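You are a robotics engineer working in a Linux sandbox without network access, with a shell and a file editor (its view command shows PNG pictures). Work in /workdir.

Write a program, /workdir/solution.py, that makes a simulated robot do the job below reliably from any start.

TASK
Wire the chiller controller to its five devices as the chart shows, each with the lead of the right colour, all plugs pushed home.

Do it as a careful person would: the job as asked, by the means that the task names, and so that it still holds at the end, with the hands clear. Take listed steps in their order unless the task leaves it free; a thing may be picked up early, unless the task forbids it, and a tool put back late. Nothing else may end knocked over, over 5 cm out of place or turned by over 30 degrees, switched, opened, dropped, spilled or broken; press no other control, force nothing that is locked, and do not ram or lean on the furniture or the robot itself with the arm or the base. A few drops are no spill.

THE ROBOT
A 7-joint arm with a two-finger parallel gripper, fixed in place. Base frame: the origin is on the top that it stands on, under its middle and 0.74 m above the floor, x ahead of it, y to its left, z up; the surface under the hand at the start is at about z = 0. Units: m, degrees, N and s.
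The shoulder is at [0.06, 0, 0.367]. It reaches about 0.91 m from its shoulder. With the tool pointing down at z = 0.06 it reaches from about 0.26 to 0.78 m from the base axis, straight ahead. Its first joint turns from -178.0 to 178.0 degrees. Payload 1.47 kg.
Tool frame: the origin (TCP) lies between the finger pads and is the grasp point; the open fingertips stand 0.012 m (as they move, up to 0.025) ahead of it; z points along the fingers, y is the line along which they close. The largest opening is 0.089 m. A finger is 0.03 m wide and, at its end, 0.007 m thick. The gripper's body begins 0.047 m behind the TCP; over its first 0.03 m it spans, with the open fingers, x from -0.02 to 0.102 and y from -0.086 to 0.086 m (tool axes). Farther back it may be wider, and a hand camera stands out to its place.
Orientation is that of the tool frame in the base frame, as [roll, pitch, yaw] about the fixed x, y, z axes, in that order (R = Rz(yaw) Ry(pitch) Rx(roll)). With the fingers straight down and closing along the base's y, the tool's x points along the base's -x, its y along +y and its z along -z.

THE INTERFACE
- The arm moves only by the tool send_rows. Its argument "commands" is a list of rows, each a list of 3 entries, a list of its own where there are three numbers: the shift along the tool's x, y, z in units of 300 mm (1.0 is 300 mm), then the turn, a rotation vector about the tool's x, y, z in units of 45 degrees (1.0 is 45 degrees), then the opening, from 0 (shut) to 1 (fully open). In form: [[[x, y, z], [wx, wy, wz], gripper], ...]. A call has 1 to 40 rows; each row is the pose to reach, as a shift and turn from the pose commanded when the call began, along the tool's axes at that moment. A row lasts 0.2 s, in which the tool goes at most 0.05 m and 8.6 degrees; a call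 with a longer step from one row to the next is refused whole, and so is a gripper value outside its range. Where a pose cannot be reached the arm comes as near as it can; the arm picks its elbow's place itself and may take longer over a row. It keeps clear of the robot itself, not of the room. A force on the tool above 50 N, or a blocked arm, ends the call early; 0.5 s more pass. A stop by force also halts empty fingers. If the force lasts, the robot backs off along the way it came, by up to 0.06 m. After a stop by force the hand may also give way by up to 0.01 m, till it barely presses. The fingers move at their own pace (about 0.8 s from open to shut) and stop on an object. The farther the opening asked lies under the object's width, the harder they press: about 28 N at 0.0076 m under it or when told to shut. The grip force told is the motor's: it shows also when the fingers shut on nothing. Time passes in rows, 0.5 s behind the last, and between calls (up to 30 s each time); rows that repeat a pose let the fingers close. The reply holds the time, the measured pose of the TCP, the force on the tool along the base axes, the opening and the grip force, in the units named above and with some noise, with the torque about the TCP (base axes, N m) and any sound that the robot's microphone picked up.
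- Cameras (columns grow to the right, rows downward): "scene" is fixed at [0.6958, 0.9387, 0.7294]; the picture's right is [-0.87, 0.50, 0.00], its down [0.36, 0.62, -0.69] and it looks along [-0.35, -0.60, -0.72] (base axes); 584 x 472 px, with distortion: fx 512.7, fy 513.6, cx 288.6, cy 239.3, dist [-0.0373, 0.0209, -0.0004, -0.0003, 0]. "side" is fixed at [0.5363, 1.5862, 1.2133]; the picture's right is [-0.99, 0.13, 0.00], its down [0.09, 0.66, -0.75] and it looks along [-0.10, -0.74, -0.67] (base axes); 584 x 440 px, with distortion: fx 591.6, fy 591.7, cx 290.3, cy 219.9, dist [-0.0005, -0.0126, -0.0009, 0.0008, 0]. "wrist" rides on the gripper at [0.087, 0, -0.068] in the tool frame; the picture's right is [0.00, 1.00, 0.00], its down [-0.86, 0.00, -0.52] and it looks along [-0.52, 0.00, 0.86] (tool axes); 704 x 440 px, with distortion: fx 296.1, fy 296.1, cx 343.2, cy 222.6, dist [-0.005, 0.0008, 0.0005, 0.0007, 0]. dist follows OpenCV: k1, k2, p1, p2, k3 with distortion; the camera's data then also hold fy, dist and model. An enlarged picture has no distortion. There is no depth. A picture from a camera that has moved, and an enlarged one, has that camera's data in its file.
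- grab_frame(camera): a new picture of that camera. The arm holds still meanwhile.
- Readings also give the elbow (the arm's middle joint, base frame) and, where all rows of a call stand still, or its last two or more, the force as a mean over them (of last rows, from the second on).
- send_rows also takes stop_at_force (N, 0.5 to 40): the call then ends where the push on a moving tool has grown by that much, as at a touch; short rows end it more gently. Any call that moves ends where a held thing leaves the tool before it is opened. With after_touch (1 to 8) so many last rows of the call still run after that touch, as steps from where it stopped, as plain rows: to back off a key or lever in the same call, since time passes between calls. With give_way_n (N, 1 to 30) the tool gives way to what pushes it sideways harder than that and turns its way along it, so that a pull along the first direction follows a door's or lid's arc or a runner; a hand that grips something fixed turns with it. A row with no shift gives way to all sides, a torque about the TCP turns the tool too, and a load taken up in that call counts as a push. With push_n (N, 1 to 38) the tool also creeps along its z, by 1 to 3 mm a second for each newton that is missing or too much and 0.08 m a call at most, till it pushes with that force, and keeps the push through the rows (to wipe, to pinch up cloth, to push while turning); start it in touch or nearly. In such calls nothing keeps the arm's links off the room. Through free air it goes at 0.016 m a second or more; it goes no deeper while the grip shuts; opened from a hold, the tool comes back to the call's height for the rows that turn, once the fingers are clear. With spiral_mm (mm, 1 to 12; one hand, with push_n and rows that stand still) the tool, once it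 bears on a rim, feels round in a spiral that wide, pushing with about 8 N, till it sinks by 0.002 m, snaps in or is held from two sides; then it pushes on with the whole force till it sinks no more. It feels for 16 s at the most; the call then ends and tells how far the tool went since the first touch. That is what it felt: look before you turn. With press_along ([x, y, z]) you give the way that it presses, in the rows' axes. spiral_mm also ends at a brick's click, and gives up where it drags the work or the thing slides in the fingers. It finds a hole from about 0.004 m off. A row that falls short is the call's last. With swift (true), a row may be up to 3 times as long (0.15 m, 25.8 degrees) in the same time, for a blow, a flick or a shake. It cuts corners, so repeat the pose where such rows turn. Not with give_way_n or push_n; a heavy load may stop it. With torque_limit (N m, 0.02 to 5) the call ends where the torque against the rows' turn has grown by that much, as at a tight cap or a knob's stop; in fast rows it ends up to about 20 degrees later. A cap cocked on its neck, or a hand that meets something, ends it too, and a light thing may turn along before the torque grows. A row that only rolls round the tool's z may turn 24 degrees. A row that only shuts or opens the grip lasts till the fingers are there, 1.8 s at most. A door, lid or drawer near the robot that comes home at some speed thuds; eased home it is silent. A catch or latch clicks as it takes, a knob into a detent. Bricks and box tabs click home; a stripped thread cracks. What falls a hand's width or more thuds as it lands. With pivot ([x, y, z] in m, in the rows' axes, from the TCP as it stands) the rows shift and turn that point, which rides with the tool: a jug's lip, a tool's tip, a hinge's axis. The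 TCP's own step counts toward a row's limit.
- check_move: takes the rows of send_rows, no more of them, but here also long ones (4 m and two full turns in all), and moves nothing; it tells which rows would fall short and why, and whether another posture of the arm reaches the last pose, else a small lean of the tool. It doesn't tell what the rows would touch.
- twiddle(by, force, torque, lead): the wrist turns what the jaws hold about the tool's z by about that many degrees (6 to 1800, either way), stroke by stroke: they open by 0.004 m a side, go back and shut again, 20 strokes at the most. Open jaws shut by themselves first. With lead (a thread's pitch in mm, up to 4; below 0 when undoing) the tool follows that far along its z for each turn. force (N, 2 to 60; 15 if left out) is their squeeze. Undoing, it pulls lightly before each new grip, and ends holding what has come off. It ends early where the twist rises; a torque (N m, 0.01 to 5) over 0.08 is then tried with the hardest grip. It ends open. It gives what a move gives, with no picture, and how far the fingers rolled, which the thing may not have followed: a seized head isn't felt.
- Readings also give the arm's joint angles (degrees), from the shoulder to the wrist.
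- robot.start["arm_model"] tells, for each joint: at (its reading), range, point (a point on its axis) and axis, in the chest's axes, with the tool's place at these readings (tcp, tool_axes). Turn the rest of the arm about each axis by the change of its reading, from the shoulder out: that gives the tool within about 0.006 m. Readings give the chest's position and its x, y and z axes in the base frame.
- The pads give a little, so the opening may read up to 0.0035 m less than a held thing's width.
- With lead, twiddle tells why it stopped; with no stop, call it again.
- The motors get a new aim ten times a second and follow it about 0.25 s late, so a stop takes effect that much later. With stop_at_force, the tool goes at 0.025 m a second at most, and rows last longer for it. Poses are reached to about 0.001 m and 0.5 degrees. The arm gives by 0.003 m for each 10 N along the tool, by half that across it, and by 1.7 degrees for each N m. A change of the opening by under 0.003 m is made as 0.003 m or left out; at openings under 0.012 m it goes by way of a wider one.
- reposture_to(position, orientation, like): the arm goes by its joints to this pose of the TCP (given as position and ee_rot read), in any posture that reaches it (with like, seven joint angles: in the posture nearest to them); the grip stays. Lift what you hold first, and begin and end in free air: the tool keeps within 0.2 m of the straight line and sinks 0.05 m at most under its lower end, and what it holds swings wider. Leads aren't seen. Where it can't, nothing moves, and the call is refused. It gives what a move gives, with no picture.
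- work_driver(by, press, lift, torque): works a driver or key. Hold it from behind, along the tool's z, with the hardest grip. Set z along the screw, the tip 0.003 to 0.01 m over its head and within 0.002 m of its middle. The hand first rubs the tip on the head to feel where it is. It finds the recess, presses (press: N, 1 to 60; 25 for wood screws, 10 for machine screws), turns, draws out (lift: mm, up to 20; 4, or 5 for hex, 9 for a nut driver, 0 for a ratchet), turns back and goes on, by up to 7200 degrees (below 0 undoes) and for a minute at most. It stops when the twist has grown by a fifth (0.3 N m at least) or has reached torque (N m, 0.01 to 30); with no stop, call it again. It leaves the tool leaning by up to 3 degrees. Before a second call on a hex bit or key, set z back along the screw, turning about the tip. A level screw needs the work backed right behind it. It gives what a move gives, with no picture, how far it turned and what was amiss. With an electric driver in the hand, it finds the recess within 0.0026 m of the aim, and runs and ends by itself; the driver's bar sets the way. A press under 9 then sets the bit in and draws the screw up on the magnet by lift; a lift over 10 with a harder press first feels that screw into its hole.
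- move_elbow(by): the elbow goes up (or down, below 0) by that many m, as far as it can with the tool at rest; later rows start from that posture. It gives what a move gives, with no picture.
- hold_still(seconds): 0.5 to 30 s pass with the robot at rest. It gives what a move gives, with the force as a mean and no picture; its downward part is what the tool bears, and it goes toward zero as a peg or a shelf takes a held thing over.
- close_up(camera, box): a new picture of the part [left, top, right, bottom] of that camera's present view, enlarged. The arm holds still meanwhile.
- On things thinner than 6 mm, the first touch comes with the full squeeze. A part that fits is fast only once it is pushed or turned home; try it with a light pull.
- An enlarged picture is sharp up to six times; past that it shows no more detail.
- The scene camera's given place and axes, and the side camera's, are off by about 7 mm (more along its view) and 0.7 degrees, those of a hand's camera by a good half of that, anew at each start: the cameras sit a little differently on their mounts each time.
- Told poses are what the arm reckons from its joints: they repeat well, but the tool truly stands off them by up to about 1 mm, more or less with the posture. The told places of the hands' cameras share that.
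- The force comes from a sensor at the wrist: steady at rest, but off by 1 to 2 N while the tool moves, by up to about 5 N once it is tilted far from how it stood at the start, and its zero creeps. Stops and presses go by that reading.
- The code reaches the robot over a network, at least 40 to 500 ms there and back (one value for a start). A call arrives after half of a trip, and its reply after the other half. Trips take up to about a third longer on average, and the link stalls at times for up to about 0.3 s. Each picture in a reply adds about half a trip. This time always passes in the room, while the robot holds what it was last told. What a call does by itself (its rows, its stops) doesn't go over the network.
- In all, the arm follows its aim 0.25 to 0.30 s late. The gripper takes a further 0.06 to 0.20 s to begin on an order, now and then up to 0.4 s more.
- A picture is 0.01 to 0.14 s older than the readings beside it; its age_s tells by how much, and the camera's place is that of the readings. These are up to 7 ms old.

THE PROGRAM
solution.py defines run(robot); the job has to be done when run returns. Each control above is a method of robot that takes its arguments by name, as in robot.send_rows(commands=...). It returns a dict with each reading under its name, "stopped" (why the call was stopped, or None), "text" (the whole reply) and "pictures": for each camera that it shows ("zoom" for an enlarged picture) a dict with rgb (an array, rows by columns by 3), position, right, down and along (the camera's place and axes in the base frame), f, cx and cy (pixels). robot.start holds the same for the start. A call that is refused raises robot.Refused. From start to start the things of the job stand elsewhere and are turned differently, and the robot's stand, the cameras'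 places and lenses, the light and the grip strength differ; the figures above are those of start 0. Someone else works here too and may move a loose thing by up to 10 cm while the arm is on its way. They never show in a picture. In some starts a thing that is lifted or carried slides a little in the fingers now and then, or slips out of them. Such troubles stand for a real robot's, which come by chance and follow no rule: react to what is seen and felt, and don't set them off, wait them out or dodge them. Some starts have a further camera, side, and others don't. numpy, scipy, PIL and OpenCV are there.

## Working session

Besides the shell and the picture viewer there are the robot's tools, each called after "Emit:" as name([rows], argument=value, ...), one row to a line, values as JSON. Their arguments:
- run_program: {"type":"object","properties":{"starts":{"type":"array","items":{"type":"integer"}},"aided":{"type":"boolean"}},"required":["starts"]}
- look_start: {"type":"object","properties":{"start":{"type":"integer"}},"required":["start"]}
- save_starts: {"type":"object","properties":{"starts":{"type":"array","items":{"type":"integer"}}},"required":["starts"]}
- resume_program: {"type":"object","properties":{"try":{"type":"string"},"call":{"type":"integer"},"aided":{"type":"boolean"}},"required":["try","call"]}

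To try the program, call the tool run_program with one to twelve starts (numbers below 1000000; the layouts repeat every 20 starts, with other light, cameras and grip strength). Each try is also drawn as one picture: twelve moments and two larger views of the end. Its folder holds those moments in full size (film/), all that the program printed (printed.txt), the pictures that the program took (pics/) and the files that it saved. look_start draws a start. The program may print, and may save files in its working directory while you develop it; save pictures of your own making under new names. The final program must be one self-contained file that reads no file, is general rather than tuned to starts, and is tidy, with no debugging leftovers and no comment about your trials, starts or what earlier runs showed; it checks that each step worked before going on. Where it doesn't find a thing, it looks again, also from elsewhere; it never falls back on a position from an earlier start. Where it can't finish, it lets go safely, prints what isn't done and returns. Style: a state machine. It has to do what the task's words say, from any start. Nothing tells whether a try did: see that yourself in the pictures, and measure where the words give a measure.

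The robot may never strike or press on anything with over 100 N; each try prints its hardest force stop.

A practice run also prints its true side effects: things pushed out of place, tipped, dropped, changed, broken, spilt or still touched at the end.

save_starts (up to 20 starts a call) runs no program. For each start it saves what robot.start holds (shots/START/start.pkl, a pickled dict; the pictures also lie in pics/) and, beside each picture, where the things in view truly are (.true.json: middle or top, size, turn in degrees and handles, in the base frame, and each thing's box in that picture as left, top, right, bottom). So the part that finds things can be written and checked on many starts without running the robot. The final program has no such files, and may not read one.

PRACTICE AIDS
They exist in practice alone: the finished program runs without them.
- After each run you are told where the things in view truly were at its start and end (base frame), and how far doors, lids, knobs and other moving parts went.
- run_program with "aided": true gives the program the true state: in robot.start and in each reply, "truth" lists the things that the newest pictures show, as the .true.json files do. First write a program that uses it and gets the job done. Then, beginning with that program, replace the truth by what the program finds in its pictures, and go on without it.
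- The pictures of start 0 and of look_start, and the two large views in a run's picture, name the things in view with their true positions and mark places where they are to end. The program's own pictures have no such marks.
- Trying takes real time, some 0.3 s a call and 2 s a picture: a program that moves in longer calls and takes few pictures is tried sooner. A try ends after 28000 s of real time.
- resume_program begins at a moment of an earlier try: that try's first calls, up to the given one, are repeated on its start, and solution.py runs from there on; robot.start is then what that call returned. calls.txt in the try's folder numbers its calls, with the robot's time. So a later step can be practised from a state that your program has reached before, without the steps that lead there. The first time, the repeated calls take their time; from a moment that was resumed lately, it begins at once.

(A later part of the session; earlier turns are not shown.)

```bash
cd /workdir; cat dev/p1_base.py dev/p2_see.py
```

```text
"""Wire the chiller controller to its five devices as the chart shows."""
import re

import cv2
import numpy as np
from scipy.optimize import least_squares, linear_sum_assignment, minimize
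from scipy.sparse.csgraph import dijkstra
from scipy.spatial.distance import cdist
from scipy.spatial.transform import Rotation

UP, INWARD = np.array([0.0, 0.0, 1.0]), np.array([0.0, 1.0, 0.0])

# The unit, in its own frame: origin on the bench under port 3, x towards port 5, y into the panel, z up.
PORTS = {"1": -0.08, "2": -0.04, "3": 0.0, "4": 0.04, "5": 0.08}
DEVICES = {"PUMP": -0.295, "FLOW": -0.172, "TEMP": 0.158, "VALVE": 0.233, "FAN": 0.318}
SOCKETS = {**PORTS, **DEVICES}
SOCKET_Z, CONTROLLER_TOP, DEVICE_TOP = 0.04, 0.074, 0.065
HOLE_RADIUS, RING_RADIUS = 0.0033, 0.00365

# The leads. Places on a plug are measured along it from the middle of its body, towards the pin.
COLOURS = ("red", "black", "blue", "yellow", "green")
BODY_HALF, BODY_RADIUS, PIN_TIP, CORD_RADIUS, LEAD_LENGTH = 0.015, 0.007, 0.025, 0.0025, 0.44

# The hand, and a box round the robot's stand in the base frame.
FULL_OPENING, FINGER_TIP, FINGER_HALF = 0.089, 0.025, 0.015
STAND = np.array([(-0.16, -0.16, 0.0), (0.135, 0.21, 0.105)])


class Trouble(Exception):
    """A step did not work."""


def unit(v):
    return np.asarray(v, float) / np.linalg.norm(v)


def direction(degrees):
    return np.array([np.cos(np.radians(degrees)), np.sin(np.radians(degrees)), 0.0])


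def bearing(v):
    return np.degrees(np.arctan2(v[1], v[0]))


def wrap(degrees):
    return (degrees + 180.0) % 360.0 - 180.0


def turn(axis, degrees):
    return Rotation.from_rotvec(np.asarray(axis) * np.radians(degrees)).as_matrix()


def tool_axes(heading, lean=0.0, roll=0.0):
    """Fingers down, with the camera behind them as seen along `heading`; they lean ahead and roll about it."""
    ahead = direction(heading)
    side = np.cross(UP, ahead)
    return turn(ahead, roll) @ turn(side, -lean) @ np.column_stack([-ahead, side, -UP])


class Frame:
    """A level frame, given by its origin and yaw in the base frame."""

    def __init__(self, origin=(0.0, 0.0, 0.0), yaw=0.0):
        self.origin, self.yaw = np.array(origin, float), float(yaw)
        self.axes = turn(UP, yaw)

    def to_base(self, points):
        return np.asarray(points) @ self.axes.T + self.origin

    def from_base(self, points):
        return (np.asarray(points) - self.origin) @ self.axes


# ---------------------------------------------------------------------------------------------- the arm

class Kinematics:
    """Forward and inverse kinematics from the arm model that the robot tells."""

    def __init__(self, start):
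        model = start["arm_model"]
        chest, axes = np.array(start["chest position"]), np.array(start["chest axes"]).T
        self.at, self.limits = np.array(model["at"]), np.array(model["range"])
        self.points = np.array(model["point"]) @ axes.T + chest
        self.axes = np.array([unit(a) for a in np.array(model["axis"]) @ axes.T])
        self.cross = [np.cross(np.eye(3), a) for a in self.axes]
        self.tcp, self.tool = axes @ model["tcp"] + chest, axes @ np.array(model["tool_axes"]).T
        self.shoulder = self.points[0]

    def forward(self, joints):
        """The tool's place and axes, and each joint's point and axis."""
        rot, shift, points, axes = np.eye(3), np.zeros(3), [], []
        for angle, point, axis, k in zip(np.radians(joints - self.at), self.points, self.axes, self.cross):
            points.append(rot @ point + shift)
            axes.append(rot @ axis)
            rot = rot @ (np.eye(3) + np.sin(angle) * k + (1 - np.cos(angle)) * k @ k)
            shift = points[-1] - rot @ point
        return rot @ self.tcp + shift, rot @ self.tool, np.array(points), np.array(axes)

    def solve(self, place, axes, side=None):
        """Joint angles for a pose, with the elbow high and room at the joints' ends; None if there are none.

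        `side` (1 or -1) names the end of the last joint's range to use where the pose lies near both.
        """
        azimuth = bearing(place - self.shoulder)
        roll = wrap(azimuth - bearing(-axes[:, 0]) - 180.0)
        if side and roll * side < -120.0:
            roll += 360.0 * side
        joints = np.array([azimuth, 20.0, 0.0, 120.0, 0.0, 45.0, np.clip(roll, -160.0, 160.0)])
        low, high = self.limits.T
        for step in range(70):
            tcp, tool, points, spins = self.forward(joints)
            error = np.r_[place - tcp, 0.3 * Rotation.from_matrix(axes @ tool.T).as_rotvec()]
            jacobian = np.vstack([np.cross(spins, tcp - points).T, 0.3 * spins.T])
            inverse = jacobian.T @ np.linalg.inv(jacobian @ jacobian.T + 1e-4 * np.eye(6))
            wish = np.maximum(low + 15 - joints, 0) - np.maximum(joints - high + 15, 0)
            wish[3], wish[2] = 0.0, wish[2] - 0.05 * joints[2]
            change = np.degrees(inverse @ error)
            if step < 60:
                change += (np.eye(7) - inverse @ jacobian) @ wish
            joints = np.clip(joints + change * min(1.0, 15.0 / (np.abs(change).max() + 1e-9)), low + 4, high - 4)
        return joints if np.linalg.norm(error) < 5e-4 else None


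class Hand:
    """Moves the tool and takes pictures. All poses are in `frame`."""

    def __init__(self, robot):
        self.robot, self.reply = robot, robot.start
        self.kinematics = Kinematics(robot.start)
        self.frame = Frame()
        self.mount = np.zeros(6)
        self.opening = robot.start["grip_width"]
        self.aim, self.snapped = None, False

    @property
    def place(self):
        return self.frame.from_base(self.reply["position"])

    @property
    def axes(self):
        return self.frame.axes.T @ Rotation.from_euler("xyz", self.reply["ee_rot"], degrees=True).as_matrix()

    @property
    def force(self):
        return self.frame.axes.T @ self.reply.get("mean force", self.reply["wrist_force"])

    @property
    def width(self):
        return self.reply["grip_width"]

    @property
    def joints(self):
        return np.array(self.reply["joint angles"])

    @property
    def shoulder(self):
        return self.frame.from_base(self.kinematics.shoulder)

    def joints_for(self, place, axes, side=None):
        return self.kinematics.solve(self.frame.to_base(place), self.frame.axes @ axes, side)

    def pose_at(self, joints):
        place, axes, _, _ = self.kinematics.forward(joints)
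        return self.frame.from_base(place), self.frame.axes.T @ axes

    def call(self, control, aim=None, **arguments):
        """Runs a control and notes the pose that it left commanded. Returns why it was stopped, or None."""
        try:
            self.reply = getattr(self.robot, control)(**arguments)
        except self.robot.Refused as refusal:
            raise Trouble(f"{control} was refused: {refusal}") from refusal
        self.snapped = self.snapped or bool(re.search("heard:.*snap", self.reply["text"]))
        arrived = aim is not None and not self.reply["stopped"] and np.linalg.norm(aim[0] - self.place) < 0.002
        self.aim = (self.frame.to_base(aim[0]), self.frame.axes @ aim[1]) if arrived else None
        return self.reply["stopped"]

    def commanded(self):
        if self.aim is None:
            return self.place, self.axes
        return self.frame.from_base(self.aim[0]), self.frame.axes.T @ self.aim[1]

    def row(self, shift=(0.0, 0.0, 0.0), spin=(0.0, 0.0, 0.0)):
        return [[float(v) / 0.3 for v in shift], [float(v) / 45.0 for v in spin],
                float(np.clip(self.opening / FULL_OPENING, 0.0, 1.0))]

    def move(self, place, axes=None, step=0.03, rest=1, **options):
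        """A straight move. Returns why it was stopped, or None."""
        start, start_axes = self.commanded()
        axes = start_axes if axes is None else axes
        shift = start_axes.T @ (place - start)
        spin = Rotation.from_matrix(start_axes.T @ axes).as_rotvec(degrees=True)
        count = int(min(36, max(1, np.ceil(np.linalg.norm(shift) / step), np.ceil(np.linalg.norm(spin) / 7.5))))
        rows = [self.row(shift * k / count, spin * k / count) for k in range(1, count + 1)]
        return self.call("send_rows", (np.asarray(place), axes), commands=rows + rows[-1:] * rest, **options)

    def swing(self, place, axes, side=None):
        """A move by the joints, into a posture with the elbow high. Returns why it was stopped, or None."""
        joints = self.joints_for(place, axes, side)
        if joints is None:
            raise Trouble("a pose is out of reach")
        angles = Rotation.from_matrix(self.frame.axes @ axes).as_euler("xyz", degrees=True)
        return self.call("reposture_to", (np.asarray(place), axes), position=self.frame.to_base(place).tolist(),
                         orientation=angles.tolist(), like=joints.tolist())

    def grip(self, opening):
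        self.opening = opening
        self.call("send_rows", self.commanded(), commands=[self.row()] * 2)

    def press(self, way, force, rows=10):
        """Creeps along `way` until the tool pushes with `force`."""
        self.call("send_rows", commands=[self.row()] * rows, push_n=float(np.clip(force, 1.0, 38.0)),
                  press_along=(self.axes.T @ way).tolist())

    def look(self):
        """A picture from the hand camera."""
        return View(self.robot.grab_frame(camera="wrist")["pictures"]["wrist"], self.frame, self.mount)

    def zoom(self, middle, half_height):
        """An enlarged picture from the hand camera, round a pixel."""
        size = np.array(self.robot.start["pictures"]["wrist"]["rgb"].shape[1::-1])
        half = np.minimum(size / size[1] * half_height, size / 2)
        middle = np.clip(middle, half, size - half)
        box = [int(round(v)) for v in np.r_[middle - half, middle + half]]
        return View(self.robot.close_up(camera="wrist", box=box)["pictures"]["zoom"], self.frame, self.mount)

    def look_at(self, point, radius):
        """An enlarged picture from the hand camera that shows all within `radius` of a point."""
        start = self.robot.start
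        was = Rotation.from_euler("xyz", start["ee_rot"], degrees=True).as_matrix()
        view = View(start["pictures"]["wrist"], Frame(), self.mount)
        point = was @ self.axes.T @ (point - self.place) + start["position"]
        return self.zoom(view.project(point), radius * view.focal[0] / ((point - view.place) @ view.axes[:, 2]))


# --------------------------------------------------------------------------------------------- pictures

class View:
    """A picture with its camera, placed in a frame. `mount` corrects the camera's told place and axes."""

    def __init__(self, picture, frame, mount=None):
        self.picture, self.frame, self.rgb = picture, frame, np.ascontiguousarray(picture["rgb"])
        self.place = frame.from_base(picture["position"])
        self.axes = frame.axes.T @ np.column_stack([picture["right"], picture["down"], picture["along"]])
        if mount is not None:
            self.place = self.place + self.axes @ mount[:3]
            self.axes = self.axes @ Rotation.from_rotvec(mount[3:]).as_matrix()
        self.focal = np.array([picture["f"], picture.get("fy", picture["f"])])
        self.centre = np.array([picture["cx"], picture["cy"]])
        self.size = np.array(self.rgb.shape[1::-1])

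    def project(self, points):
        seen = (np.asarray(points) - self.place) @ self.axes
        depth = np.maximum(seen[..., 2], 1e-3)
        x, y = np.clip(seen[..., 0] / depth, -3, 3), np.clip(seen[..., 1] / depth, -3, 3)
        if "dist" in self.picture:
            k1, k2, p1, p2, _ = self.picture["dist"]
            r = np.minimum(x * x + y * y, 2.5)
            gain = 1 + k1 * r + k2 * r * r
            x, y = x * gain + 2 * p1 * x * y + p2 * (r + 2 * x * x), y * gain + p1 * (r + 2 * y * y) + 2 * p2 * x * y
        return np.stack([x, y], -1) * self.focal + self.centre

    def shows(self, points, margin=0):
        pixels = self.project(points)
        return np.all((pixels >= margin) & (pixels <= self.size - 1 - margin), -1)

    def behind_stand(self, points):
        """Which points on the bench the plate of the robot's stand hides."""
        crossings = [self.frame.to_base(points + (self.place - points) * z / self.place[2]) for z in (0.055, 0.105)]
        return np.any([np.all((p > STAND[0]) & (p < STAND[1]) | (UP > 0), -1) for p in crossings], 0)

    def sample(self, image, points):
        """The values of `image` (the picture, or something made from it) at a grid of points."""
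        pixels = self.project(points).astype(np.float32)
        return cv2.remap(image, pixels[..., 0], pixels[..., 1], cv2.INTER_LINEAR, borderMode=cv2.BORDER_REPLICATE)

    def grey(self, blur=0.0):
        grey = self.rgb.astype(np.float32).mean(2)
        return cv2.GaussianBlur(grey, (0, 0), blur) if blur else grey


def grid(origin, across, xs, down, ys):
    return np.asarray(origin) + xs[None, :, None] * np.asarray(across) + ys[:, None, None] * np.asarray(down)


def correlate(image, template, floor):
    """Normalised correlation in which patches with less contrast than `floor` score low."""
    template = ((template - template.mean()) / template.std()).astype(np.float32)
    rows, cols = template.shape

    def mean(a):
        return cv2.blur(a, (cols, rows), anchor=(0, 0))[:a.shape[0] - rows + 1, :a.shape[1] - cols + 1]

    variance = np.maximum(mean(image * image) - mean(image) ** 2, 0)
    return cv2.matchTemplate(image, template, cv2.TM_CCORR) / template.size / np.sqrt(variance + floor ** 2)


def refine(cost, first, steps, tolerance=0.02):
    """Minimises `cost` near `first`; `steps` gives the scale of each number."""
    first, steps = np.asarray(first, float), np.asarray(steps, float)
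    simplex = np.vstack([np.zeros(len(first)), np.eye(len(first))])
    result = minimize(lambda q: cost(first + q * steps), simplex[0], method="Nelder-Mead",
                      options={"initial_simplex": simplex, "xatol": tolerance, "fatol": 1.0, "maxfev": 600})
    return first + result.x * steps, result.fun


def unit_top(step):
    """Points on the top faces of the controller and the terminal boxes, and their brightness (nan: elsewhere)."""
    x, y = np.meshgrid(np.arange(-0.35, 0.35, step), np.arange(0.002, 0.104, step))
    z, shade = np.full(x.shape, CONTROLLER_TOP), np.where(np.abs(x) < 0.104, 1.0, np.nan)
    shade[(np.abs(x + 0.038) < 0.049) & (np.abs(y - 0.0605) < 0.0175)] = 0.0  # display
    shade[(np.abs(x) < 0.085) & (np.abs(y - 0.093) < 0.005)] = 0.65  # name
    for at in (0.034, 0.056, 0.078):
        shade[np.hypot(x - at, y - 0.061) < 0.0078] = 0.3  # keys
    for at in PORTS.values():
        shade[(np.abs(x - at) < 0.007) & (np.abs(y - 0.016) < 0.011)] = 0.5  # port numbers
    for at in DEVICES.values():
        box = (np.abs(x - at) < 0.027) & (y < 0.034)
        shade[box], z[box] = 0.1, DEVICE_TOP
        shade[(np.abs(x - at) < 0.023) & (np.abs(y - 0.017) < 0.013)] = 0.85  # labels
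    return np.dstack([x, y, z]), shade


def find_unit(view):
    """The unit's frame as a picture in the base frame shows it, and how well it matches (0 to 1)."""
    grey, step = view.grey(1.0), 0.005
    points, shade = unit_top(step)
    columns = np.abs(points[0, :, 0]) < 0.104
    template, corner = np.nan_to_num(shade[:, columns]), points[0, columns][0]
    span, guesses = np.arange(-1.1, 1.1, step), []
    for yaw in range(0, 360, 6):
        plane = grid(CONTROLLER_TOP * UP, direction(yaw), span, direction(yaw + 90), span)
        _, score, _, (i, j) = cv2.minMaxLoc(correlate(view.sample(grey, plane) * view.shows(plane), template, 12))
        guesses.append((score, *(plane[j, i] - turn(UP, yaw) @ corner)[:2], yaw))
    points, shade = unit_top(0.002)
    points, shade = points[~np.isnan(shade)], shade[~np.isnan(shade)]

    def mismatch(q):
        seen = view.sample(grey, Frame((q[0], q[1], 0), q[2]).to_base(points)[None])[0]
        return -np.mean((seen - seen.mean()) * (shade - shade.mean())) / shade.std() / np.hypot(seen.std(), 5)

    fits = [refine(mismatch, guess[1:], (0.005, 0.005, 2.5)) for guess in sorted(guesses)[-5:]]
    (x, y, yaw), cost = min(fits, key=lambda fit: fit[1])
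    return Frame((x, y, 0), yaw), -cost


def socket_place(name):
    return np.array([SOCKETS[name], 0.0, SOCKET_Z])


def socket_scores(view, name, reach):
    """How well an empty socket matches on the panel around its expected place: the scores and their points."""
    step, half = 0.0002, 27
    near = np.arange(-half, half + 1) * step
    radius = np.hypot(near[None], near[:, None])
    if name in PORTS:
        template = np.clip((radius - HOLE_RADIUS) / 0.0004 + 0.5, 0, 1)
    else:
        template = np.exp(-((radius - RING_RADIUS) / 0.0004) ** 2)
    span = np.arange(-half - round(reach / step), half + round(reach / step) + 1) * step
    plane = grid(socket_place(name), (1, 0, 0), span, -UP, span)
    scores = correlate(view.sample(view.grey(), plane), template, 2.0)
    plane = plane[half:-half, half:-half]
    return scores * view.shows(plane, 12), plane


def find_socket(view, name, reach):
    """Where the picture shows an empty socket on the panel, or None."""
    scores, plane = socket_scores(view, name, reach)
    _, best, _, (i, j) = cv2.minMaxLoc(scores)
    if best < (0.85 if name in PORTS else 0.55) or min(i, j) == 0 or max(i, j) == len(scores) - 1:
        return None
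    weights = np.maximum(scores[j - 1:j + 2, i - 1:i + 2] - 0.9 * best, 0)
    return np.tensordot(weights, plane[j - 1:j + 2, i - 1:i + 2], 2) / weights.sum()


def fit_mount(sightings, frame, mount):
    """The unit's frame and the hand camera's mount that agree best with (picture, socket, pixel) sightings."""
    def errors(q):
        trial, out = Frame(q[:3], q[3]), []
        for picture, name, pixel in sightings:
            view, place = View(picture, trial, q[4:]), socket_place(name)
            out.append((view.project(place) - pixel) / view.focal * np.linalg.norm(place - view.place) / 0.0002)
        return np.concatenate(out + [q[2:3] / 0.002, q[4:7] / 0.004, q[7:] / 0.007])

    scale = np.r_[[0.001] * 3, 0.1, [0.001] * 6]
    fit = least_squares(errors, np.r_[frame.origin, frame.yaw, mount], x_scale=scale, loss="soft_l1", f_scale=2.0)
    misses = np.linalg.norm(fit.fun[:2 * len(sightings)].reshape(-1, 2), axis=1) * 0.0002
    return Frame(fit.x[:3], fit.x[3]), fit.x[4:], float(np.median(misses))
```

```bash
cd /workdir; cat dev/p3_leads.py dev/p3b_chart.py
```

```text
# ------------------------------------------------------------------------------------- seeing the leads

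HUES = {"red": 3.0, "yellow": 52.0, "green": 138.0, "blue": 215.0}


def ramp(value, low, high):
    return np.clip((value - low) / (high - low), 0.0, 1.0)


def balanced(view):
    """The picture, scaled so that the bench is white."""
    rgb = view.rgb.astype(np.float32)
    pixels = rgb[::4, ::4].reshape(-1, 3)
    pixels = pixels[np.ptp(pixels, axis=1) < 0.25 * pixels.max(1) + 8]
    bright = pixels[pixels.sum(1) >= np.percentile(pixels.sum(1), 60)]
    return rgb / np.maximum(np.median(bright, 0), 1.0).astype(np.float32)


def tints(image):
    """For each bright colour, how far each pixel of a balanced picture has it (0 to 1)."""
    hue, saturation, value = cv2.split(cv2.cvtColor(image, cv2.COLOR_RGB2HSV))
    strength = ramp(saturation * value / (value + 0.08), 0.25, 0.45)
    return {colour: strength * ramp(np.abs(wrap(hue - at)), 30.0, 18.0) for colour, at in HUES.items()}


def darkness(image, tint, size):
    """How far each pixel is black against its surroundings within `size` pixels."""
    grey = image.mean(2)
    around = cv2.morphologyEx(cv2.blur(grey, (3, 3)), cv2.MORPH_CLOSE, np.ones((size | 1, size | 1), np.uint8))
    return ramp(grey / np.maximum(around, 0.3), 0.72, 0.52) * (1 - np.clip(2 * sum(tint.values()), 0, 1))


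class Plug:
    """A plug on the bench: the middle of its body, and the heading of its pin in degrees."""

    def __init__(self, colour, place, heading, score=0.0):
        self.colour, self.place, self.heading, self.score = colour, np.array(place), heading, score

    def reversed(self):
        return Plug(self.colour, self.place, wrap(self.heading + 180.0), self.score)


def ring(along, radius, angles):
    """Points on a circle around a plug, in its own axes: along it, sideways, and towards the camera."""
    angles = np.radians(np.r_[angles, 180 - np.array(angles)])
    return np.column_stack([np.full(len(angles), along), radius * np.cos(angles), radius * np.sin(angles)])


def plug_edges(band):
    """Edges of a plug seen from behind and above: points just inside and just outside each."""
    def both(edge):
        return edge(-band), edge(band)

    return {
        "sides": both(lambda out: np.vstack([ring(a, 0.0068 + out, [0]) for a in np.linspace(-0.012, 0.012, 9)])),
        "front": both(lambda out: ring(0.0147 + out, 0.0066 + 0.7 * out, [35, 43, 51, 59, 67])),
        "rear": both(lambda out: ring(-0.0148 - 0.7 * out, 0.0066 + out, [-20, -28, -36, -44])),
        "boot": both(lambda out: ring(-0.015 - 0.5 * (band + out), 0.0046 - out, [25, 40, 55, 70, 83])),
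        "cord": both(lambda out: ring(-0.025 - 0.5 * (band - out), 0.0025 + 0.7 * out, [30, 55, 80])),
        "tail": tuple(np.vstack([ring(end * a, 0.001, [0]) for a in (0.028, 0.03, 0.032)]) for end in (-1, 1))}


class Sight:
    """A close picture, prepared for fitting the edges of a plug of one colour."""

    def __init__(self, view, colour):
        self.view = view
        image = balanced(view)
        tint = tints(image)
        light = np.log(image.max(2) + 0.01)
        if colour == "black":
            inside = ramp(light, 0.0, -1.2) * (1 - np.clip(2 * sum(tint.values()), 0, 1))
            self.layers = {**dict.fromkeys(plug_edges(0.0), inside), "boot": 2 * light, "cord": 2 * light}
        else:
            self.layers = dict.fromkeys(plug_edges(0.0), tint[colour])

    def matcher(self, weights, band, near):
        """A function that scores plug poses, given as places and axes, by the contrast across their edges."""
        blur = 0.5 * band * self.view.focal[0] / np.linalg.norm(near - self.view.place)
        layers = {name: cv2.GaussianBlur(self.layers[name].astype(np.float32), (0, 0), blur) for name in weights}
        edges = plug_edges(band)

        def scores(places, axes):
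            sides = np.cross(self.view.place - places, axes)
            sides /= np.linalg.norm(sides, axis=1, keepdims=True)
            frames, total = np.stack([axes, sides, np.cross(axes, sides)], 1), 0.0
            for name, weight in weights.items():
                inner, outer = (self.view.sample(layers[name], places[:, None] + e @ frames) for e in edges[name])
                total = total + weight * np.clip(inner - outer, -1, 1).mean(1)
            return total

        return scores


def lattice(*spans):
    return np.stack(np.meshgrid(*spans), -1).reshape(-1, len(spans))


def fit_lying(view, plug):
    """The pose of a plug on the bench from a close picture and a rough pose."""
    sight, weights = Sight(view, plug.colour), {"sides": 0.45, "front": 0.27, "rear": 0.18, "tail": 0.1}
    ahead, side = direction(plug.heading), direction(plug.heading + 90)

    def poses(q):
        angles = np.radians(q[:, 2:])
        return plug.place + q[:, :1] * ahead + q[:, 1:2] * side, np.cos(angles) * ahead + np.sin(angles) * side

    trials = lattice(np.linspace(-0.016, 0.016, 33), np.linspace(-0.005, 0.005, 11), np.linspace(-16, 16, 9))
    best = trials[sight.matcher(weights, 0.0015, plug.place)(*poses(trials)).argmax()]
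    scores = sight.matcher(weights, 0.0008, plug.place)
    best, cost = refine(lambda q: -scores(*poses(q[None]))[0], best, (0.0007, 0.0007, 2.0), 0.05)
    return Plug(plug.colour, poses(best[None])[0][0], wrap(plug.heading + best[2]), -cost)


class Hold:
    """How a plug sits in the fingers: its middle in the tool frame, and the lean of the tool that holds it level."""

    def __init__(self, x, z, lean, score=1.0):
        self.x, self.z, self.lean, self.score = x, z, lean, score
        self.place = np.array([x, 0.0, z])

    @property
    def firm(self):
        return -0.012 < self.x < 0.002 and self.z < 0.0262 and -8.0 < self.lean < 23.0


def fit_seated(view, colour, socket):
    """How far from the panel the middle of a plug in a socket is, and how well the picture shows one there."""
    weights = {"sides": 0.25, "boot": 0.25, "rear": 0.3, "cord": 0.2}
    scores = Sight(view, colour).matcher(weights, 0.0007, socket)
    shifts = lattice(np.linspace(-0.002, 0.002, 9), np.arange(-0.029, -0.012, 0.0003), (0.0,))
    seen = scores(socket + shifts, np.tile(INWARD, (len(shifts), 1)))
    return shifts[seen.argmax(), 1], seen.max()


def fit_held(view, hand, colour, expected, trust=0.008):
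    """The hold that a picture from the hand camera shows. `trust` weighs the expected depth and lean."""
    weights = {"front": 0.35, "boot": 0.25, "rear": 0.25, "cord": 0.15}
    sight, place, axes = Sight(view, colour), hand.place, hand.axes

    def cost(q, scores):
        lean = np.radians(q[:, 3:])
        seen = scores(place + q[:, :3] @ axes.T, np.sin(lean) * axes[:, 2] - np.cos(lean) * axes[:, 0])
        doubt = ((q[:, 2] - expected.z) / 0.001) ** 2 + ((q[:, 3] - expected.lean) / 2.0) ** 2
        return trust * np.log1p(doubt) + 100 * np.maximum(q[:, 2] - 0.028, 0) - seen

    trials = lattice(np.arange(-0.014, 0.008, 0.0007), (0.0,), np.arange(0.012, 0.029, 0.0015),
                     expected.lean + np.arange(-30, 31, 2.0))
    coarse, fine = (sight.matcher(weights, band, place + axes @ expected.place) for band in (0.0009, 0.0005))
    fits = [refine(lambda q: cost(q[None], fine)[0], first, (0.0005, 0.0005, 0.001, 1.5), 0.05)
            for first in trials[np.argsort(cost(trials, coarse))[:4]]]
    (x, _, z, lean), least = min(fits, key=lambda fit: fit[1])
    return Hold(x, z, lean, -least)


class Bench:
    """A map of the bench in front of the panel, in the unit's frame: where each colour of lead lies."""

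    STEP = 0.001

    def __init__(self, views, box):
        """`box` is the part of the bench to map: (x0, y0, x1, y1)."""
        self.corner = np.array([box[0], box[1], 0.005])
        xs, ys = np.arange(0, box[2] - box[0], self.STEP), np.arange(0, box[3] - box[1], self.STEP)
        self.points = grid(self.corner, (1, 0, 0), xs, INWARD, ys)
        image, self.known = np.zeros(self.points.shape, np.float32), np.zeros(self.points.shape[:2], bool)
        for view in views:
            fresh = view.shows(self.points, 2) & ~view.behind_stand(self.points) & ~self.known
            pixel = np.linalg.norm(self.points.mean((0, 1)) - view.place) / view.focal[0]
            smooth = cv2.GaussianBlur(balanced(view), (0, 0), max(0.3, 0.35 * self.STEP / pixel))
            image[fresh] = view.sample(smooth, self.points)[fresh]
            self.known |= fresh
        dim = ((cv2.blur(image.mean(2), (3, 3)) < 0.45) & self.known).astype(np.uint8)
        bulky = cv2.morphologyEx(dim, cv2.MORPH_OPEN, cv2.getStructuringElement(cv2.MORPH_ELLIPSE, (37, 37)))
        self.known &= cv2.dilate(bulky, np.ones((25, 25), np.uint8)) == 0
        self.image = image * self.known[..., None]
        self.maps = tints(self.image)
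        self.maps["black"] = darkness(self.image, self.maps, 25) * self.known
        self.taken = sum(self.maps.values()) > 0.5
        disc = cv2.getStructuringElement(cv2.MORPH_ELLIPSE, (11, 11))
        self.thick = np.any([cv2.morphologyEx((layer > 0.5).astype(np.uint8), cv2.MORPH_OPEN, disc)
                             for layer in self.maps.values()], 0)

    def at(self, layer, points):
        pixels = ((np.asarray(points) - self.corner)[..., :2] / self.STEP).astype(np.float32).reshape(1, -1, 2)
        values = cv2.remap(layer.astype(np.float32), pixels[..., 0], pixels[..., 1], cv2.INTER_LINEAR)
        return values.reshape(np.shape(points)[:-1])

    def front_edge(self):
        """The y of the bench's front edge, or of the end of the map where that shows none."""
        middle = np.abs(self.points[0, :, 0]) < 0.2
        rows = np.median(self.image[:, middle], 1)
        ys, known = self.points[:, 0, 1], self.known[:, middle].mean(1) > 0.5
        steps = np.abs(rows[4:] - rows[:-4]).max(1) > 0.05
        return max(ys[known].min(), *ys[2:-2][steps & (ys[2:-2] < -0.28)], -1.0)

    def cord(self, colour, start):
        """Points along a colour's cord, in order of their way from the one nearest to `start`, and those ways."""
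        depth = cv2.distanceTransform((self.maps[colour] > 0.5).astype(np.uint8), cv2.DIST_L2, 3)
        smooth = cv2.GaussianBlur(depth, (0, 0), 1.0)
        points = self.points[(depth > 1.5) & (smooth > 0.93 * cv2.dilate(smooth, np.ones((3, 3), np.uint8)))]
        points = points[np.unique(np.round(points / 0.003), axis=0, return_index=True)[1]]
        if len(points) == 0:
            return points, np.zeros(0)
        apart = cdist(points, points)
        ways = dijkstra(apart * (apart < 0.025), indices=np.linalg.norm(points - start, axis=1).argmin())
        order = np.argsort(ways)[:np.isfinite(ways).sum()]
        return points[order], ways[order]

    def plugs(self, colour):
        """The plugs of a colour that lie on the bench, the clearest first."""
        own = self.maps[colour]
        solid = cv2.GaussianBlur(own, (0, 0), 4.0)
        peaks = np.argwhere((solid > 0.6) & (solid == cv2.dilate(solid, np.ones((9, 9), np.uint8))))
        found = []
        for j, i in sorted(peaks, key=lambda p: -solid[tuple(p)])[:40]:
            if all(np.linalg.norm(self.points[j, i, :2] - p.place[:2]) > 0.012 for p in found if p.score > 0.9):
                found.append(self.plug_near(colour, self.points[j, i]))
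        kept, enough = [], 0.85 if colour == "black" else 0.62
        for plug in sorted(found, key=lambda p: -p.score):
            if plug.score > enough and all(np.linalg.norm(plug.place - p.place) > 0.013 for p in kept):
                kept.append(plug)
        return kept

    def plug_near(self, colour, point):
        def patch(along, across):
            return np.array([(a, b, 0.0) for a in along for b in across]) / 1000

        body, boot = patch(range(-12, 13, 3), (-4.5, 0, 4.5)), patch((-19.5, -21, -22.5), (-1, 1))
        beside = np.vstack([patch(range(-12, 13, 4), (-11, 11)), patch((-21, -24), (-7, 7))])
        ahead = patch((19, 21, 23), (-5.5, 5.5))
        pin, cord = patch((27, 30, 33, 36), (-2, 0, 2)), patch((-27, -30, -33, -36), (-2, 0, 2))
        own, dark, tail = self.maps[colour], self.maps["black"], 0.25 if colour == "black" else 0.1

        def scores(poses):
            axes = Rotation.from_rotvec(np.radians(poses[:, 2:]) * UP).as_matrix()

            def mean(layer, part):
                return self.at(layer, np.einsum("nij,mj->nmi", axes, part) + poses[:, None] * (1, 1, 0)).mean(1)

            return (0.8 * mean(own, body) - 0.5 * mean(own, beside) - 0.3 * mean(own, ahead)
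                    + 0.12 * mean(dark, boot) + tail * (mean(own, cord) - mean(own, pin)))

        poses = np.array([(*(point + shift * direction(h))[:2], h) for h in range(0, 360, 10)
                          for shift in np.arange(-0.012, 0.013, 0.003)])
        best, cost = refine(lambda q: -scores(q[None])[0], poses[scores(poses).argmax()], (0.002, 0.002, 6.0), 0.1)
        return Plug(colour, (best[0], best[1], BODY_RADIUS), wrap(best[2]), -cost)


# ------------------------------------------------------------------------------------ reading the chart

def chart_bars(view):
    """For each colour, the pixels at which its bar on the chart ends, at the port and at the device; empty if unseen."""
    image, bars = balanced(view), {}
    for colour, layer in tints(image).items():
        joined = cv2.morphologyEx((layer > 0.5).astype(np.uint8), cv2.MORPH_CLOSE, np.ones((1, 9), np.uint8))
        count, labels, stats, _ = cv2.connectedComponentsWithStats(joined)
        if count < 2 or stats[1:, cv2.CC_STAT_WIDTH].max() < 50:
            return {}
        rows, columns = np.nonzero(labels == 1 + stats[1:, cv2.CC_STAT_WIDTH].argmax())
        ends = np.array([columns.max(), columns.min()])
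        bars[colour] = np.column_stack([ends, np.polyval(np.polyfit(columns, rows, 1), ends)])

    def brightness(bar):
        x, y = np.clip(np.linspace(*bar, 40)[2:-2].round(), 0, view.size - 1).astype(int).T
        return np.percentile(image[y, x].max(1), 90)

    stack = sorted(bars.values(), key=lambda bar: bar[:, 1].mean())
    bars["black"] = min((a + share * (b - a) for a, b in zip(stack, stack[1:]) for share in (-1.0, 0.5, 2.0)),
                        key=brightness)
    return bars


def likeness(field, label):
    """How well the writing on a label is found in a field of the chart. In both, the ink is bright."""
    rows, columns = np.nonzero(label > np.percentile(label, (10, 97)).mean())
    if len(rows) == 0:
        return 0.0
    word = cv2.GaussianBlur(label, (0, 0), 1.5)[rows.min():rows.max() + 1, columns.min():columns.max() + 1]
    field = cv2.GaussianBlur(field, (0, 0), 1.5)
    return max(cv2.matchTemplate(field, cv2.resize(word, (width, height)), cv2.TM_CCOEFF_NORMED).max()
               for width in range(30, 92, 3) for height in range(48, 76, 4))


def read_chart(chart, panels):
    """The port and device of each colour, by matching the chart's writing to the unit's labels; empty if unread."""
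    bars, grey, span = chart_bars(chart), chart.grey(), np.linspace(-1, 1, 100)
    if not bars:
        return {}
    pitch = np.ptp([bar[:, 1].mean() for bar in bars.values()]) / (len(bars) - 1)

    def field(bar, middle, half):
        along = bar[1] - bar[0]
        down = pitch * unit((-along[1], along[0]))
        pixels = grid(bar[0] + middle * along - 0.1 * down, half * along, span, 0.45 * down, span).astype(np.float32)
        return cv2.remap(grey, pixels[..., 0], pixels[..., 1], cv2.INTER_LINEAR, borderMode=cv2.BORDER_REPLICATE)

    def label(x, z, half_width, half_height):
        middle = np.array([x, 0.0175, z])
        view = min(panels, key=lambda panel: np.linalg.norm(panel.project(middle) - panel.size / 2))
        return -view.sample(view.grey(), grid(middle, (half_width, 0, 0), span, (0, -half_height, 0), span))

    def match(fields, labels):
        scores = np.array([[likeness(one, other) for other in labels.values()] for one in fields])
        rows, columns = linear_sum_assignment(scores, maximize=True)
        log('chart', scores.max(1).round(2), np.sort(scores)[:, -2].round(2))
        return [list(labels)[column] for column in columns] if scores[rows, columns].min() > 0.7 else []

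    ports = match([-field(bar, -0.125, 0.11) for bar in bars.values()],
                  {name: label(x, CONTROLLER_TOP, 0.014, 0.014) for name, x in PORTS.items()})
    devices = match([field(bar, 1.225, 0.25) for bar in bars.values()],
                    {name: label(x, DEVICE_TOP, 0.0225, 0.0095) for name, x in DEVICES.items()})
    return dict(zip(bars, zip(ports, devices)))
```

```bash
cd /workdir; cat dev/p4_plan.py; cat dev/wrap.py; cat dev/build.sh; cat dev/hack_edge.py; cat dev/an.py
```

```text
# --------------------------------------------------------------------------------------------- planning

GRIP_OPENING, GRIP_BACK, HOVER = 0.024, 0.004, 0.085
PLAIN_HOLD = Hold(-GRIP_BACK, 0.018, 0.0)

# Where the middle of a plug is on its way into a socket, counted from the socket.
LINE_UP, GATE = np.array([0.0, -0.125, 0.025]), np.array([0.0, -0.065, 0.03])
STAND_OFF, HOME = -0.043 * INWARD, -0.015 * INWARD

# Boxes round the parts of the unit and the chart, which the hand keeps clear of.
UNIT_BOXES = np.array(
    [[(-0.108, 0, 0), (0.108, 0.106, CONTROLLER_TOP)], [(-0.37, -0.02, 0), (0.37, 0.12, 0.004)],
     [(-0.37, 0.036, 0), (0.0, 0.12, 0.085)], [(0.0, 0.036, 0), (0.38, 0.12, 0.105)],
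     [(-0.45, 0.11, 0), (0.45, 0.45, 0.28)]]
    + [[(at - 0.027, 0, 0), (at + 0.027, 0.034, DEVICE_TOP)] for at in DEVICES.values()])


def hand_points():
    """Points on the outside of the nearly shut gripper and its camera, in the tool frame."""
    heights = (-0.025, -0.018, 0.0185, 0.03, 0.039, 0.045, 0.065, 0.08, 0.2)
    halves = (0.019, 0.024, 0.03, 0.042, 0.06, 0.069, 0.069, 0.055, 0.05)
    points = [(x, y, z) for x in (0.05, 0.07, 0.087, 0.104) for y in (-0.018, 0.018) for z in (-0.056, -0.09)]
    for height in np.r_[np.arange(-0.025, 0.08, 0.003), np.arange(0.08, 0.2, 0.01)]:
        half, depth = np.interp(height, heights, halves), FINGER_HALF if height < 0.07 else 0.038
        points += [(x, y, -height) for x in (-depth, depth) for y in (-half, -0.012, 0.012, half)]
    return np.array(points)


HAND_POINTS = hand_points()
FINGERTIPS = np.array([(x, y, FINGER_TIP) for x in (-FINGER_HALF, FINGER_HALF) for y in (-0.019, 0.019)])


def box_distance(points, boxes):
    """The least distance of points from boxes; below 0 inside one."""
    beyond = np.maximum(boxes[None, :, 0] - points[:, None], points[:, None] - boxes[None, :, 1])
    return np.min(np.linalg.norm(np.maximum(beyond, 0), axis=2) + np.minimum(beyond.max(2), 0))


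class Grasp:
    """A way to take a plug from the bench, with the fingertips down on it."""

    def __init__(self, plug, lean, roll, side):
        self.plug, self.lean, self.roll, self.side = plug, lean, roll, side
        self.axes = tool_axes(plug.heading, lean, roll)
        along, lowest = self.axes[:, 2], (FINGERTIPS @ self.axes[2]).min()
        point = plug.place - GRIP_BACK * direction(plug.heading)
        self.place = point - along * (point[2] + lowest) / along[2]
        self.hover = self.place - HOVER * along
        self.hold = Hold(*((plug.place - self.place) @ self.axes)[::2], lean)
        self.cost = 0.02 * abs(lean) + 0.02 * abs(roll) + 1.5 * (not self.hold.firm)


class Planner:
    """Finds poses that the arm reaches without touching the unit, its plugs or the robot's stand."""

    def __init__(self, hand, filled):
        self.hand, self.filled = hand, filled

    @property
    def towards(self):
        """The side of the unit (1 or -1 along its x) on which the robot stands."""
        return np.sign(self.hand.shoulder[0])

    @property
    def side(self):
        """The sign of the last joint's angle when the hand faces the panel."""
        return 1 if wrap(bearing(-self.hand.shoulder) - 270.0) > 0 else -1

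    def off_stand(self, place, axes):
        return box_distance(self.hand.frame.to_base(place + HAND_POINTS @ axes.T), STAND[None])

    def room(self, place, axes):
        """How far the hand at a pose is from all that it must not touch."""
        points = place + HAND_POINTS @ axes.T
        plugs = [[socket_place(name) - (0.007, 0.045, 0.007), socket_place(name) + (0.007, 0, 0.007)]
                 for name in self.filled]
        boxes = np.concatenate([UNIT_BOXES, np.reshape(plugs, (-1, 2, 3))])
        above_bench = points[HAND_POINTS[:, 2] < -0.015, 2].min() - 0.012
        return min(box_distance(points, boxes), self.off_stand(place, axes), above_bench)

    def reaches(self, place, axes, side=None):
        """Whether the arm gets there with its elbow neither stretched nor folded to the end."""
        joints = self.hand.joints_for(place, axes, side or self.side)
        return joints is not None and 32.0 < joints[3] < 172.0

    def discomfort(self, place):
        """How far a place on the bench lies outside the ring in which the fingers can point straight down."""
        distance = np.linalg.norm((place - self.hand.shoulder)[:2])
        return max(0.0, 0.3 - distance, distance - 0.68)

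    def grasp(self, plug, rolls=(0, 6, -6, 12, -12, 18, -18)):
        """The most upright way to take a plug, or None."""
        outwards = abs(wrap(plug.heading - bearing(plug.place - self.hand.shoulder))) < 70
        grasps = [Grasp(plug, lean, roll, side) for lean in (0, 10, 20, -10, -20, 30, 40, -30)
                  for roll in rolls for side in ((1, -1) if outwards else (self.side,))]
        for grasp in sorted(grasps, key=lambda g: g.cost + 0.25 * (g.side != self.side)):
            if (min(self.room(place, grasp.axes) for place in np.linspace(grasp.place, grasp.hover, 5)) > 0.003
                    and all(self.reaches(place, grasp.axes, grasp.side) for place in (grasp.place, grasp.hover))):
                return grasp
        return None

    def socket_axes(self, name, hold):
        """The tool's axes with the least roll that put a held plug into a socket, or None."""
        for roll in sorted(range(-50, 51, 5), key=abs):
            axes = tool_axes(90, hold.lean, roll)
            origin = socket_place(name) - axes @ hold.place
            way = (origin + GATE, origin + STAND_OFF, origin + HOME, origin + HOME - HOVER * axes[:, 2])
            if all(self.off_stand(p, axes) > 0.002 for p in way) and all(self.reaches(p, axes) for p in way):
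                return axes
        return None

    def line_up(self, name):
        """A pose over the open bench from which the way to a socket is clear, rather on the robot's far side."""
        axes = self.socket_axes(name, PLAIN_HOLD)
        for aside in (0.1, 0.05, 0.0, -0.05, -0.1, -0.15) if axes is not None else ():
            origin = socket_place(name) - axes @ PLAIN_HOLD.place
            place = origin + LINE_UP - (aside * self.towards, 0, 0)
            if (all(self.off_stand(p, axes) > 0.003 for p in np.linspace(place, origin + GATE, 8))
                    and all(self.reaches(p, axes) for p in (place, place - 0.05 * axes[:, 2]))):
                return place, axes
        raise Trouble(f"socket {name} is out of reach")

    def facing_panel(self, place):
        """The most upright axes with which the hand faces the panel at a place in the air."""
        for roll in sorted(range(-70, 71, 10), key=abs):
            if self.reaches(place, tool_axes(90, 10, roll)):
                return tool_axes(90, 10, roll)
        raise Trouble("a place is out of reach")

    def clear_path(self, joints):
        """Whether a swing from the present posture to `joints` keeps the hand well clear."""
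        poses = [self.hand.pose_at(q) for q in np.linspace(self.hand.joints, joints, 16)[1:-1]]
        return all(self.room(*pose) > 0.012 and pose[0][2] > 0.08 for pose in poses)


def clutter(bench, plug):
    """How much lies where the fingers come down beside a plug, or on top of it (0: nothing, 1: a cord)."""
    along, across = np.arange(-0.021, 0.0135, 0.001), np.arange(-0.024, 0.0245, 0.001)
    points = grid(plug.place, direction(plug.heading), along, direction(plug.heading + 90), across)
    beside, on_top = (np.abs(across) > 0.0105)[:, None], (np.abs(across) < 0.006)[:, None]
    others = sum(layer for colour, layer in bench.maps.items() if colour not in (plug.colour, "black"))
    cords = np.sum(bench.at(bench.taken, points) * beside + 2 * bench.at(others, points) * on_top) / 150
    return float(cords + np.sum(bench.at(bench.thick, points) * beside) / 20)


# ======== development wrapper (not part of the final program)
import pickle, time, traceback, builtins
def log(*a):
    with open('log.txt', 'a') as f: builtins.print(*a, file=f)
np.set_printoptions(precision=4, suppress=True, linewidth=200)
class Spy:
    def __init__(s, r): s._r = r; s.start = r.start; s.Refused = r.Refused; s.n = 0
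    def __getattr__(s, name):
        f = getattr(s._r, name)
        def call(**k):
            s.n += 1
            try: r = f(**k)
            except s.Refused as e:
                log(f'#{s.n} {name} REFUSED {e}'); s.n -= 1; raise
            LAST[0] = r
            o = {a: b for a, b in k.items() if a not in ('commands', 'position', 'orientation', 'like')}
            if 'position' in r and 'joint angles' in r:
                fr = HAND[0].frame if HAND else Frame()
                extra = [l[:110] for l in r['text'].split('\n') if ':' not in l[:45] or l.startswith('heard') or l.startswith('stopped') or l.startswith('spiral')]
                log(f"  #{s.n} {name[:4]} {len(k.get('commands', []))} {o or ''} t{r['time_s']} p{(fr.from_base(r['position'])*1000).round(1)} F{(fr.axes.T@r['wrist_force']).round(1)} w{r['grip_width']*1000:.1f}/{r['grip_force']} J{np.round(r['joint angles']).astype(int)} {extra or ''}")
            else: log(f'  #{s.n} {name} {o}', r['text'][:200] if name == 'check_move' else '')
            return r
        return call
HAND = []; LAST = [None]
_hand_init = Hand.__init__
def _hi(self, robot): _hand_init(self, robot); HAND[:] = [self]
Hand.__init__ = _hi
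def dump(name, obj): pickle.dump(obj, open(name + '.pkl', 'wb'))
_run = run
def run(robot):
    try: _run(Spy(robot))
    except Exception: print(traceback.format_exc()); log(traceback.format_exc())
COUNT = [0]
def _name(tag): COUNT[0] += 1; return f'k{COUNT[0]:03d}_{tag}'
SEEN = []; FORCE_REPUSH = False
def show_bench(job):
    b = job.bench; plugs = SEEN[:]; SEEN.clear()
    im = np.clip(b.image[::-1, :, ::-1] * 190, 0, 255).astype(np.uint8).copy()
    px = lambda p: (int((p[0] - b.corner[0]) / b.STEP), len(im) - 1 - int((p[1] - b.corner[1]) / b.STEP))
    for p in plugs:
        cv2.arrowedLine(im, px(p.place + 0.02 * direction(p.heading)), px(p.place + 0.04 * direction(p.heading)), (255, 0, 255), 1, tipLength=0.3)
        if job.grasp is not None and job.grasp.plug is p: cv2.circle(im, px(p.place), 30, (255, 0, 255), 1)
    n = _name('bench'); cv2.imwrite(n + '.png', im); log('saved', n)
def keep(tag, view, plug):
    n = _name(tag); log('saved', n)
    cv2.imwrite(n + '.jpg', view.rgb[..., ::-1])
    if plug is not None: dump(n, dict(picture=view.picture, frame=(HAND[0].frame.origin, HAND[0].frame.yaw), mount=HAND[0].mount, plug=(plug.colour, plug.place, plug.heading)))
def keep_hand(tag, job, view):
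    h = job.hand; n = _name(tag); log('saved', n)
    cv2.imwrite(n + '.jpg', view.rgb[..., ::-1])
    dump(n, dict(picture=view.picture, frame=(h.frame.origin, h.frame.yaw), mount=h.mount, place=h.place, axes=h.axes, held=(job.hold.x, job.hold.z, job.hold.lean), colour=job.colour, truth=truth_plugs(LAST[0]), socket=job.socket))
def truth_plugs(reply):
    t = reply.get('truth') or []
    if isinstance(t, dict): t = t.get('things', [])
    return [(x['name'].split()[0], HAND[0].frame.from_base(x['centre'])) for x in t if 'plug' in x['name']]
def truth_log(job):
    log('truth', LAST[0].get('time_s'), *[((p - job.hand.place * (1, 1, 0)) * 1000).round().astype(int) for c, p in truth_plugs(LAST[0]) if c == job.grasp.plug.colour and p[2] < 0.25])
#!/bin/bash
# build.sh [final]
cd /workdir/dev
cat p1_base.py p2_see.py p3_leads.py p3b_chart.py p4_plan.py p5_job.py wrap.py > ../solution.py
python -m py_compile ../solution.py && python -m pyflakes ../solution.py 2>/dev/null | head

DONE = set()
_pick = Job.pick
def pick(self):
    nxt = _pick(self)
    if nxt == self.line_up and self.colour not in DONE:
        DONE.add(self.colour); h = self.hand; a = self.anchor()
        p = np.array([a[0] + (0.1 if a[0] < -0.25 else 0.0), -0.372, 0.035])
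        if self.colour == 'green': p = np.array([0.07, -0.30, 0.05]); p = np.array([-0.13, -0.028, 0.03])
        hd = -50 if self.colour != 'green' else 180
        h.move(p + 0.07 * UP, tool_axes(hd, 0 if a[0] > -0.25 else 20), step=0.01, stop_at_force=5)
        h.move(np.r_[h.place[:2], p[2] + (0.04 if self.colour == 'green' else 0)], step=0.01, stop_at_force=3)
        self.let_go(); self.withdraw()
        return self.survey
    return nxt
Job.pick = pick
#!/usr/bin/env python
"""an.py RUN : anomalies per run"""
import sys,glob,re,numpy as np
num=lambda s:[float(x) for x in re.findall(r'-?\d+\.?\d*',s)]
for d in sorted(glob.glob(f'/workdir/runs/{sys.argv[1]}*')):
    out=[]; land=None; col=''; k=''; snaps=[]; miny=0; ch=[]; seat=[]; state=''; fmax=0; match=[]
    for l in open(d+'/log.txt'):
        l=re.sub(' +',' ',l.rstrip()); 
        if l.startswith('saved'): k=l[6:10]
        elif l.startswith('STATE'): state=l[6:]
        elif l.startswith('match'): match.append(round(num(l)[0],2))
        elif l.startswith('chart'): ch.append(min(num(l)[:5]))
        elif l.startswith('pick'):
            col=l.split()[1]; v=num(l); miny=min(miny,v[1])
            if np.hypot(v[3],v[4])>8 or max(v[5:])<(.5 if col=='black' else .65): out.append(f'{k} {l}')
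            if land is not None and np.hypot(v[0]-land[0],v[1]-land[1])>50: out.append(f'{k} {col} landed {v[:2]} for {land}')
            land=None
        elif l.startswith('landing'): land=num(l)
        elif l.startswith('lean') and (num(l)[2]<0 or abs(num(l)[0])>10): out.append(f'{k} {col} {l}')
        elif l.startswith('gap') and num(l)[0]>6: out.append(f'{k} {col} {l}')
        elif l.startswith('hold'):
            v=num(l)
            if abs(v[3]-v[0])>2.5 or abs(v[4]-v[1])>4 or abs(v[5]-v[2])>6 or v[6]<.55: out.append(f'{k} {col} {l}')
        elif l.startswith('socket') and ('None' in l or np.abs(num(l[l.index('['):])).max()>1.5): out.append(f'{k} {l}')
        elif l.startswith('touch'):
            if 'SNAP' in l: snaps.append(12)
            elif num(l)[1]<-23: out.append(f'{k} {col} {l}')
        elif l.startswith('push') and 'SNAP' in l: snaps.append(int(num(l)[0]))
        elif l.startswith('seated'):
            v=num(l)[-2:]; seat.append(v[0])
            if v[0]<-16 or v[1]<.3: out.append(f'{k} {l}')
        elif re.match(r'TROUBLE|tug|put down|again|Trace|\w*Error',l): out.append(f'{k} {col} {l[:130]}')
        elif l.startswith(' #'):
            if re.search('thud|REFUSED|out of reach|left the|slid|blocked',l) or ('stopped' in l and state in ('lay_out','line_up','insert')): out.append(f'{k} {state} '+l[:6]+l[l.find("['") if "['" in l else 6:][:100])
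            m=re.search(r' F\[([^]]*)\]',l)
            if m and state in ('lay_out','line_up','survey','pick','put_down','tug','inspect'): fmax=max(fmax,np.linalg.norm(num(m.group(1))))
    print(f'== {d.split("/")[-1]} match {match} chart {ch} miny {miny:.0f} snap<={max(snaps or [0])} n{len(snaps)} seat {min(seat or [0])} F {fmax:.1f}')
    for o in out: print('   ',o)
```

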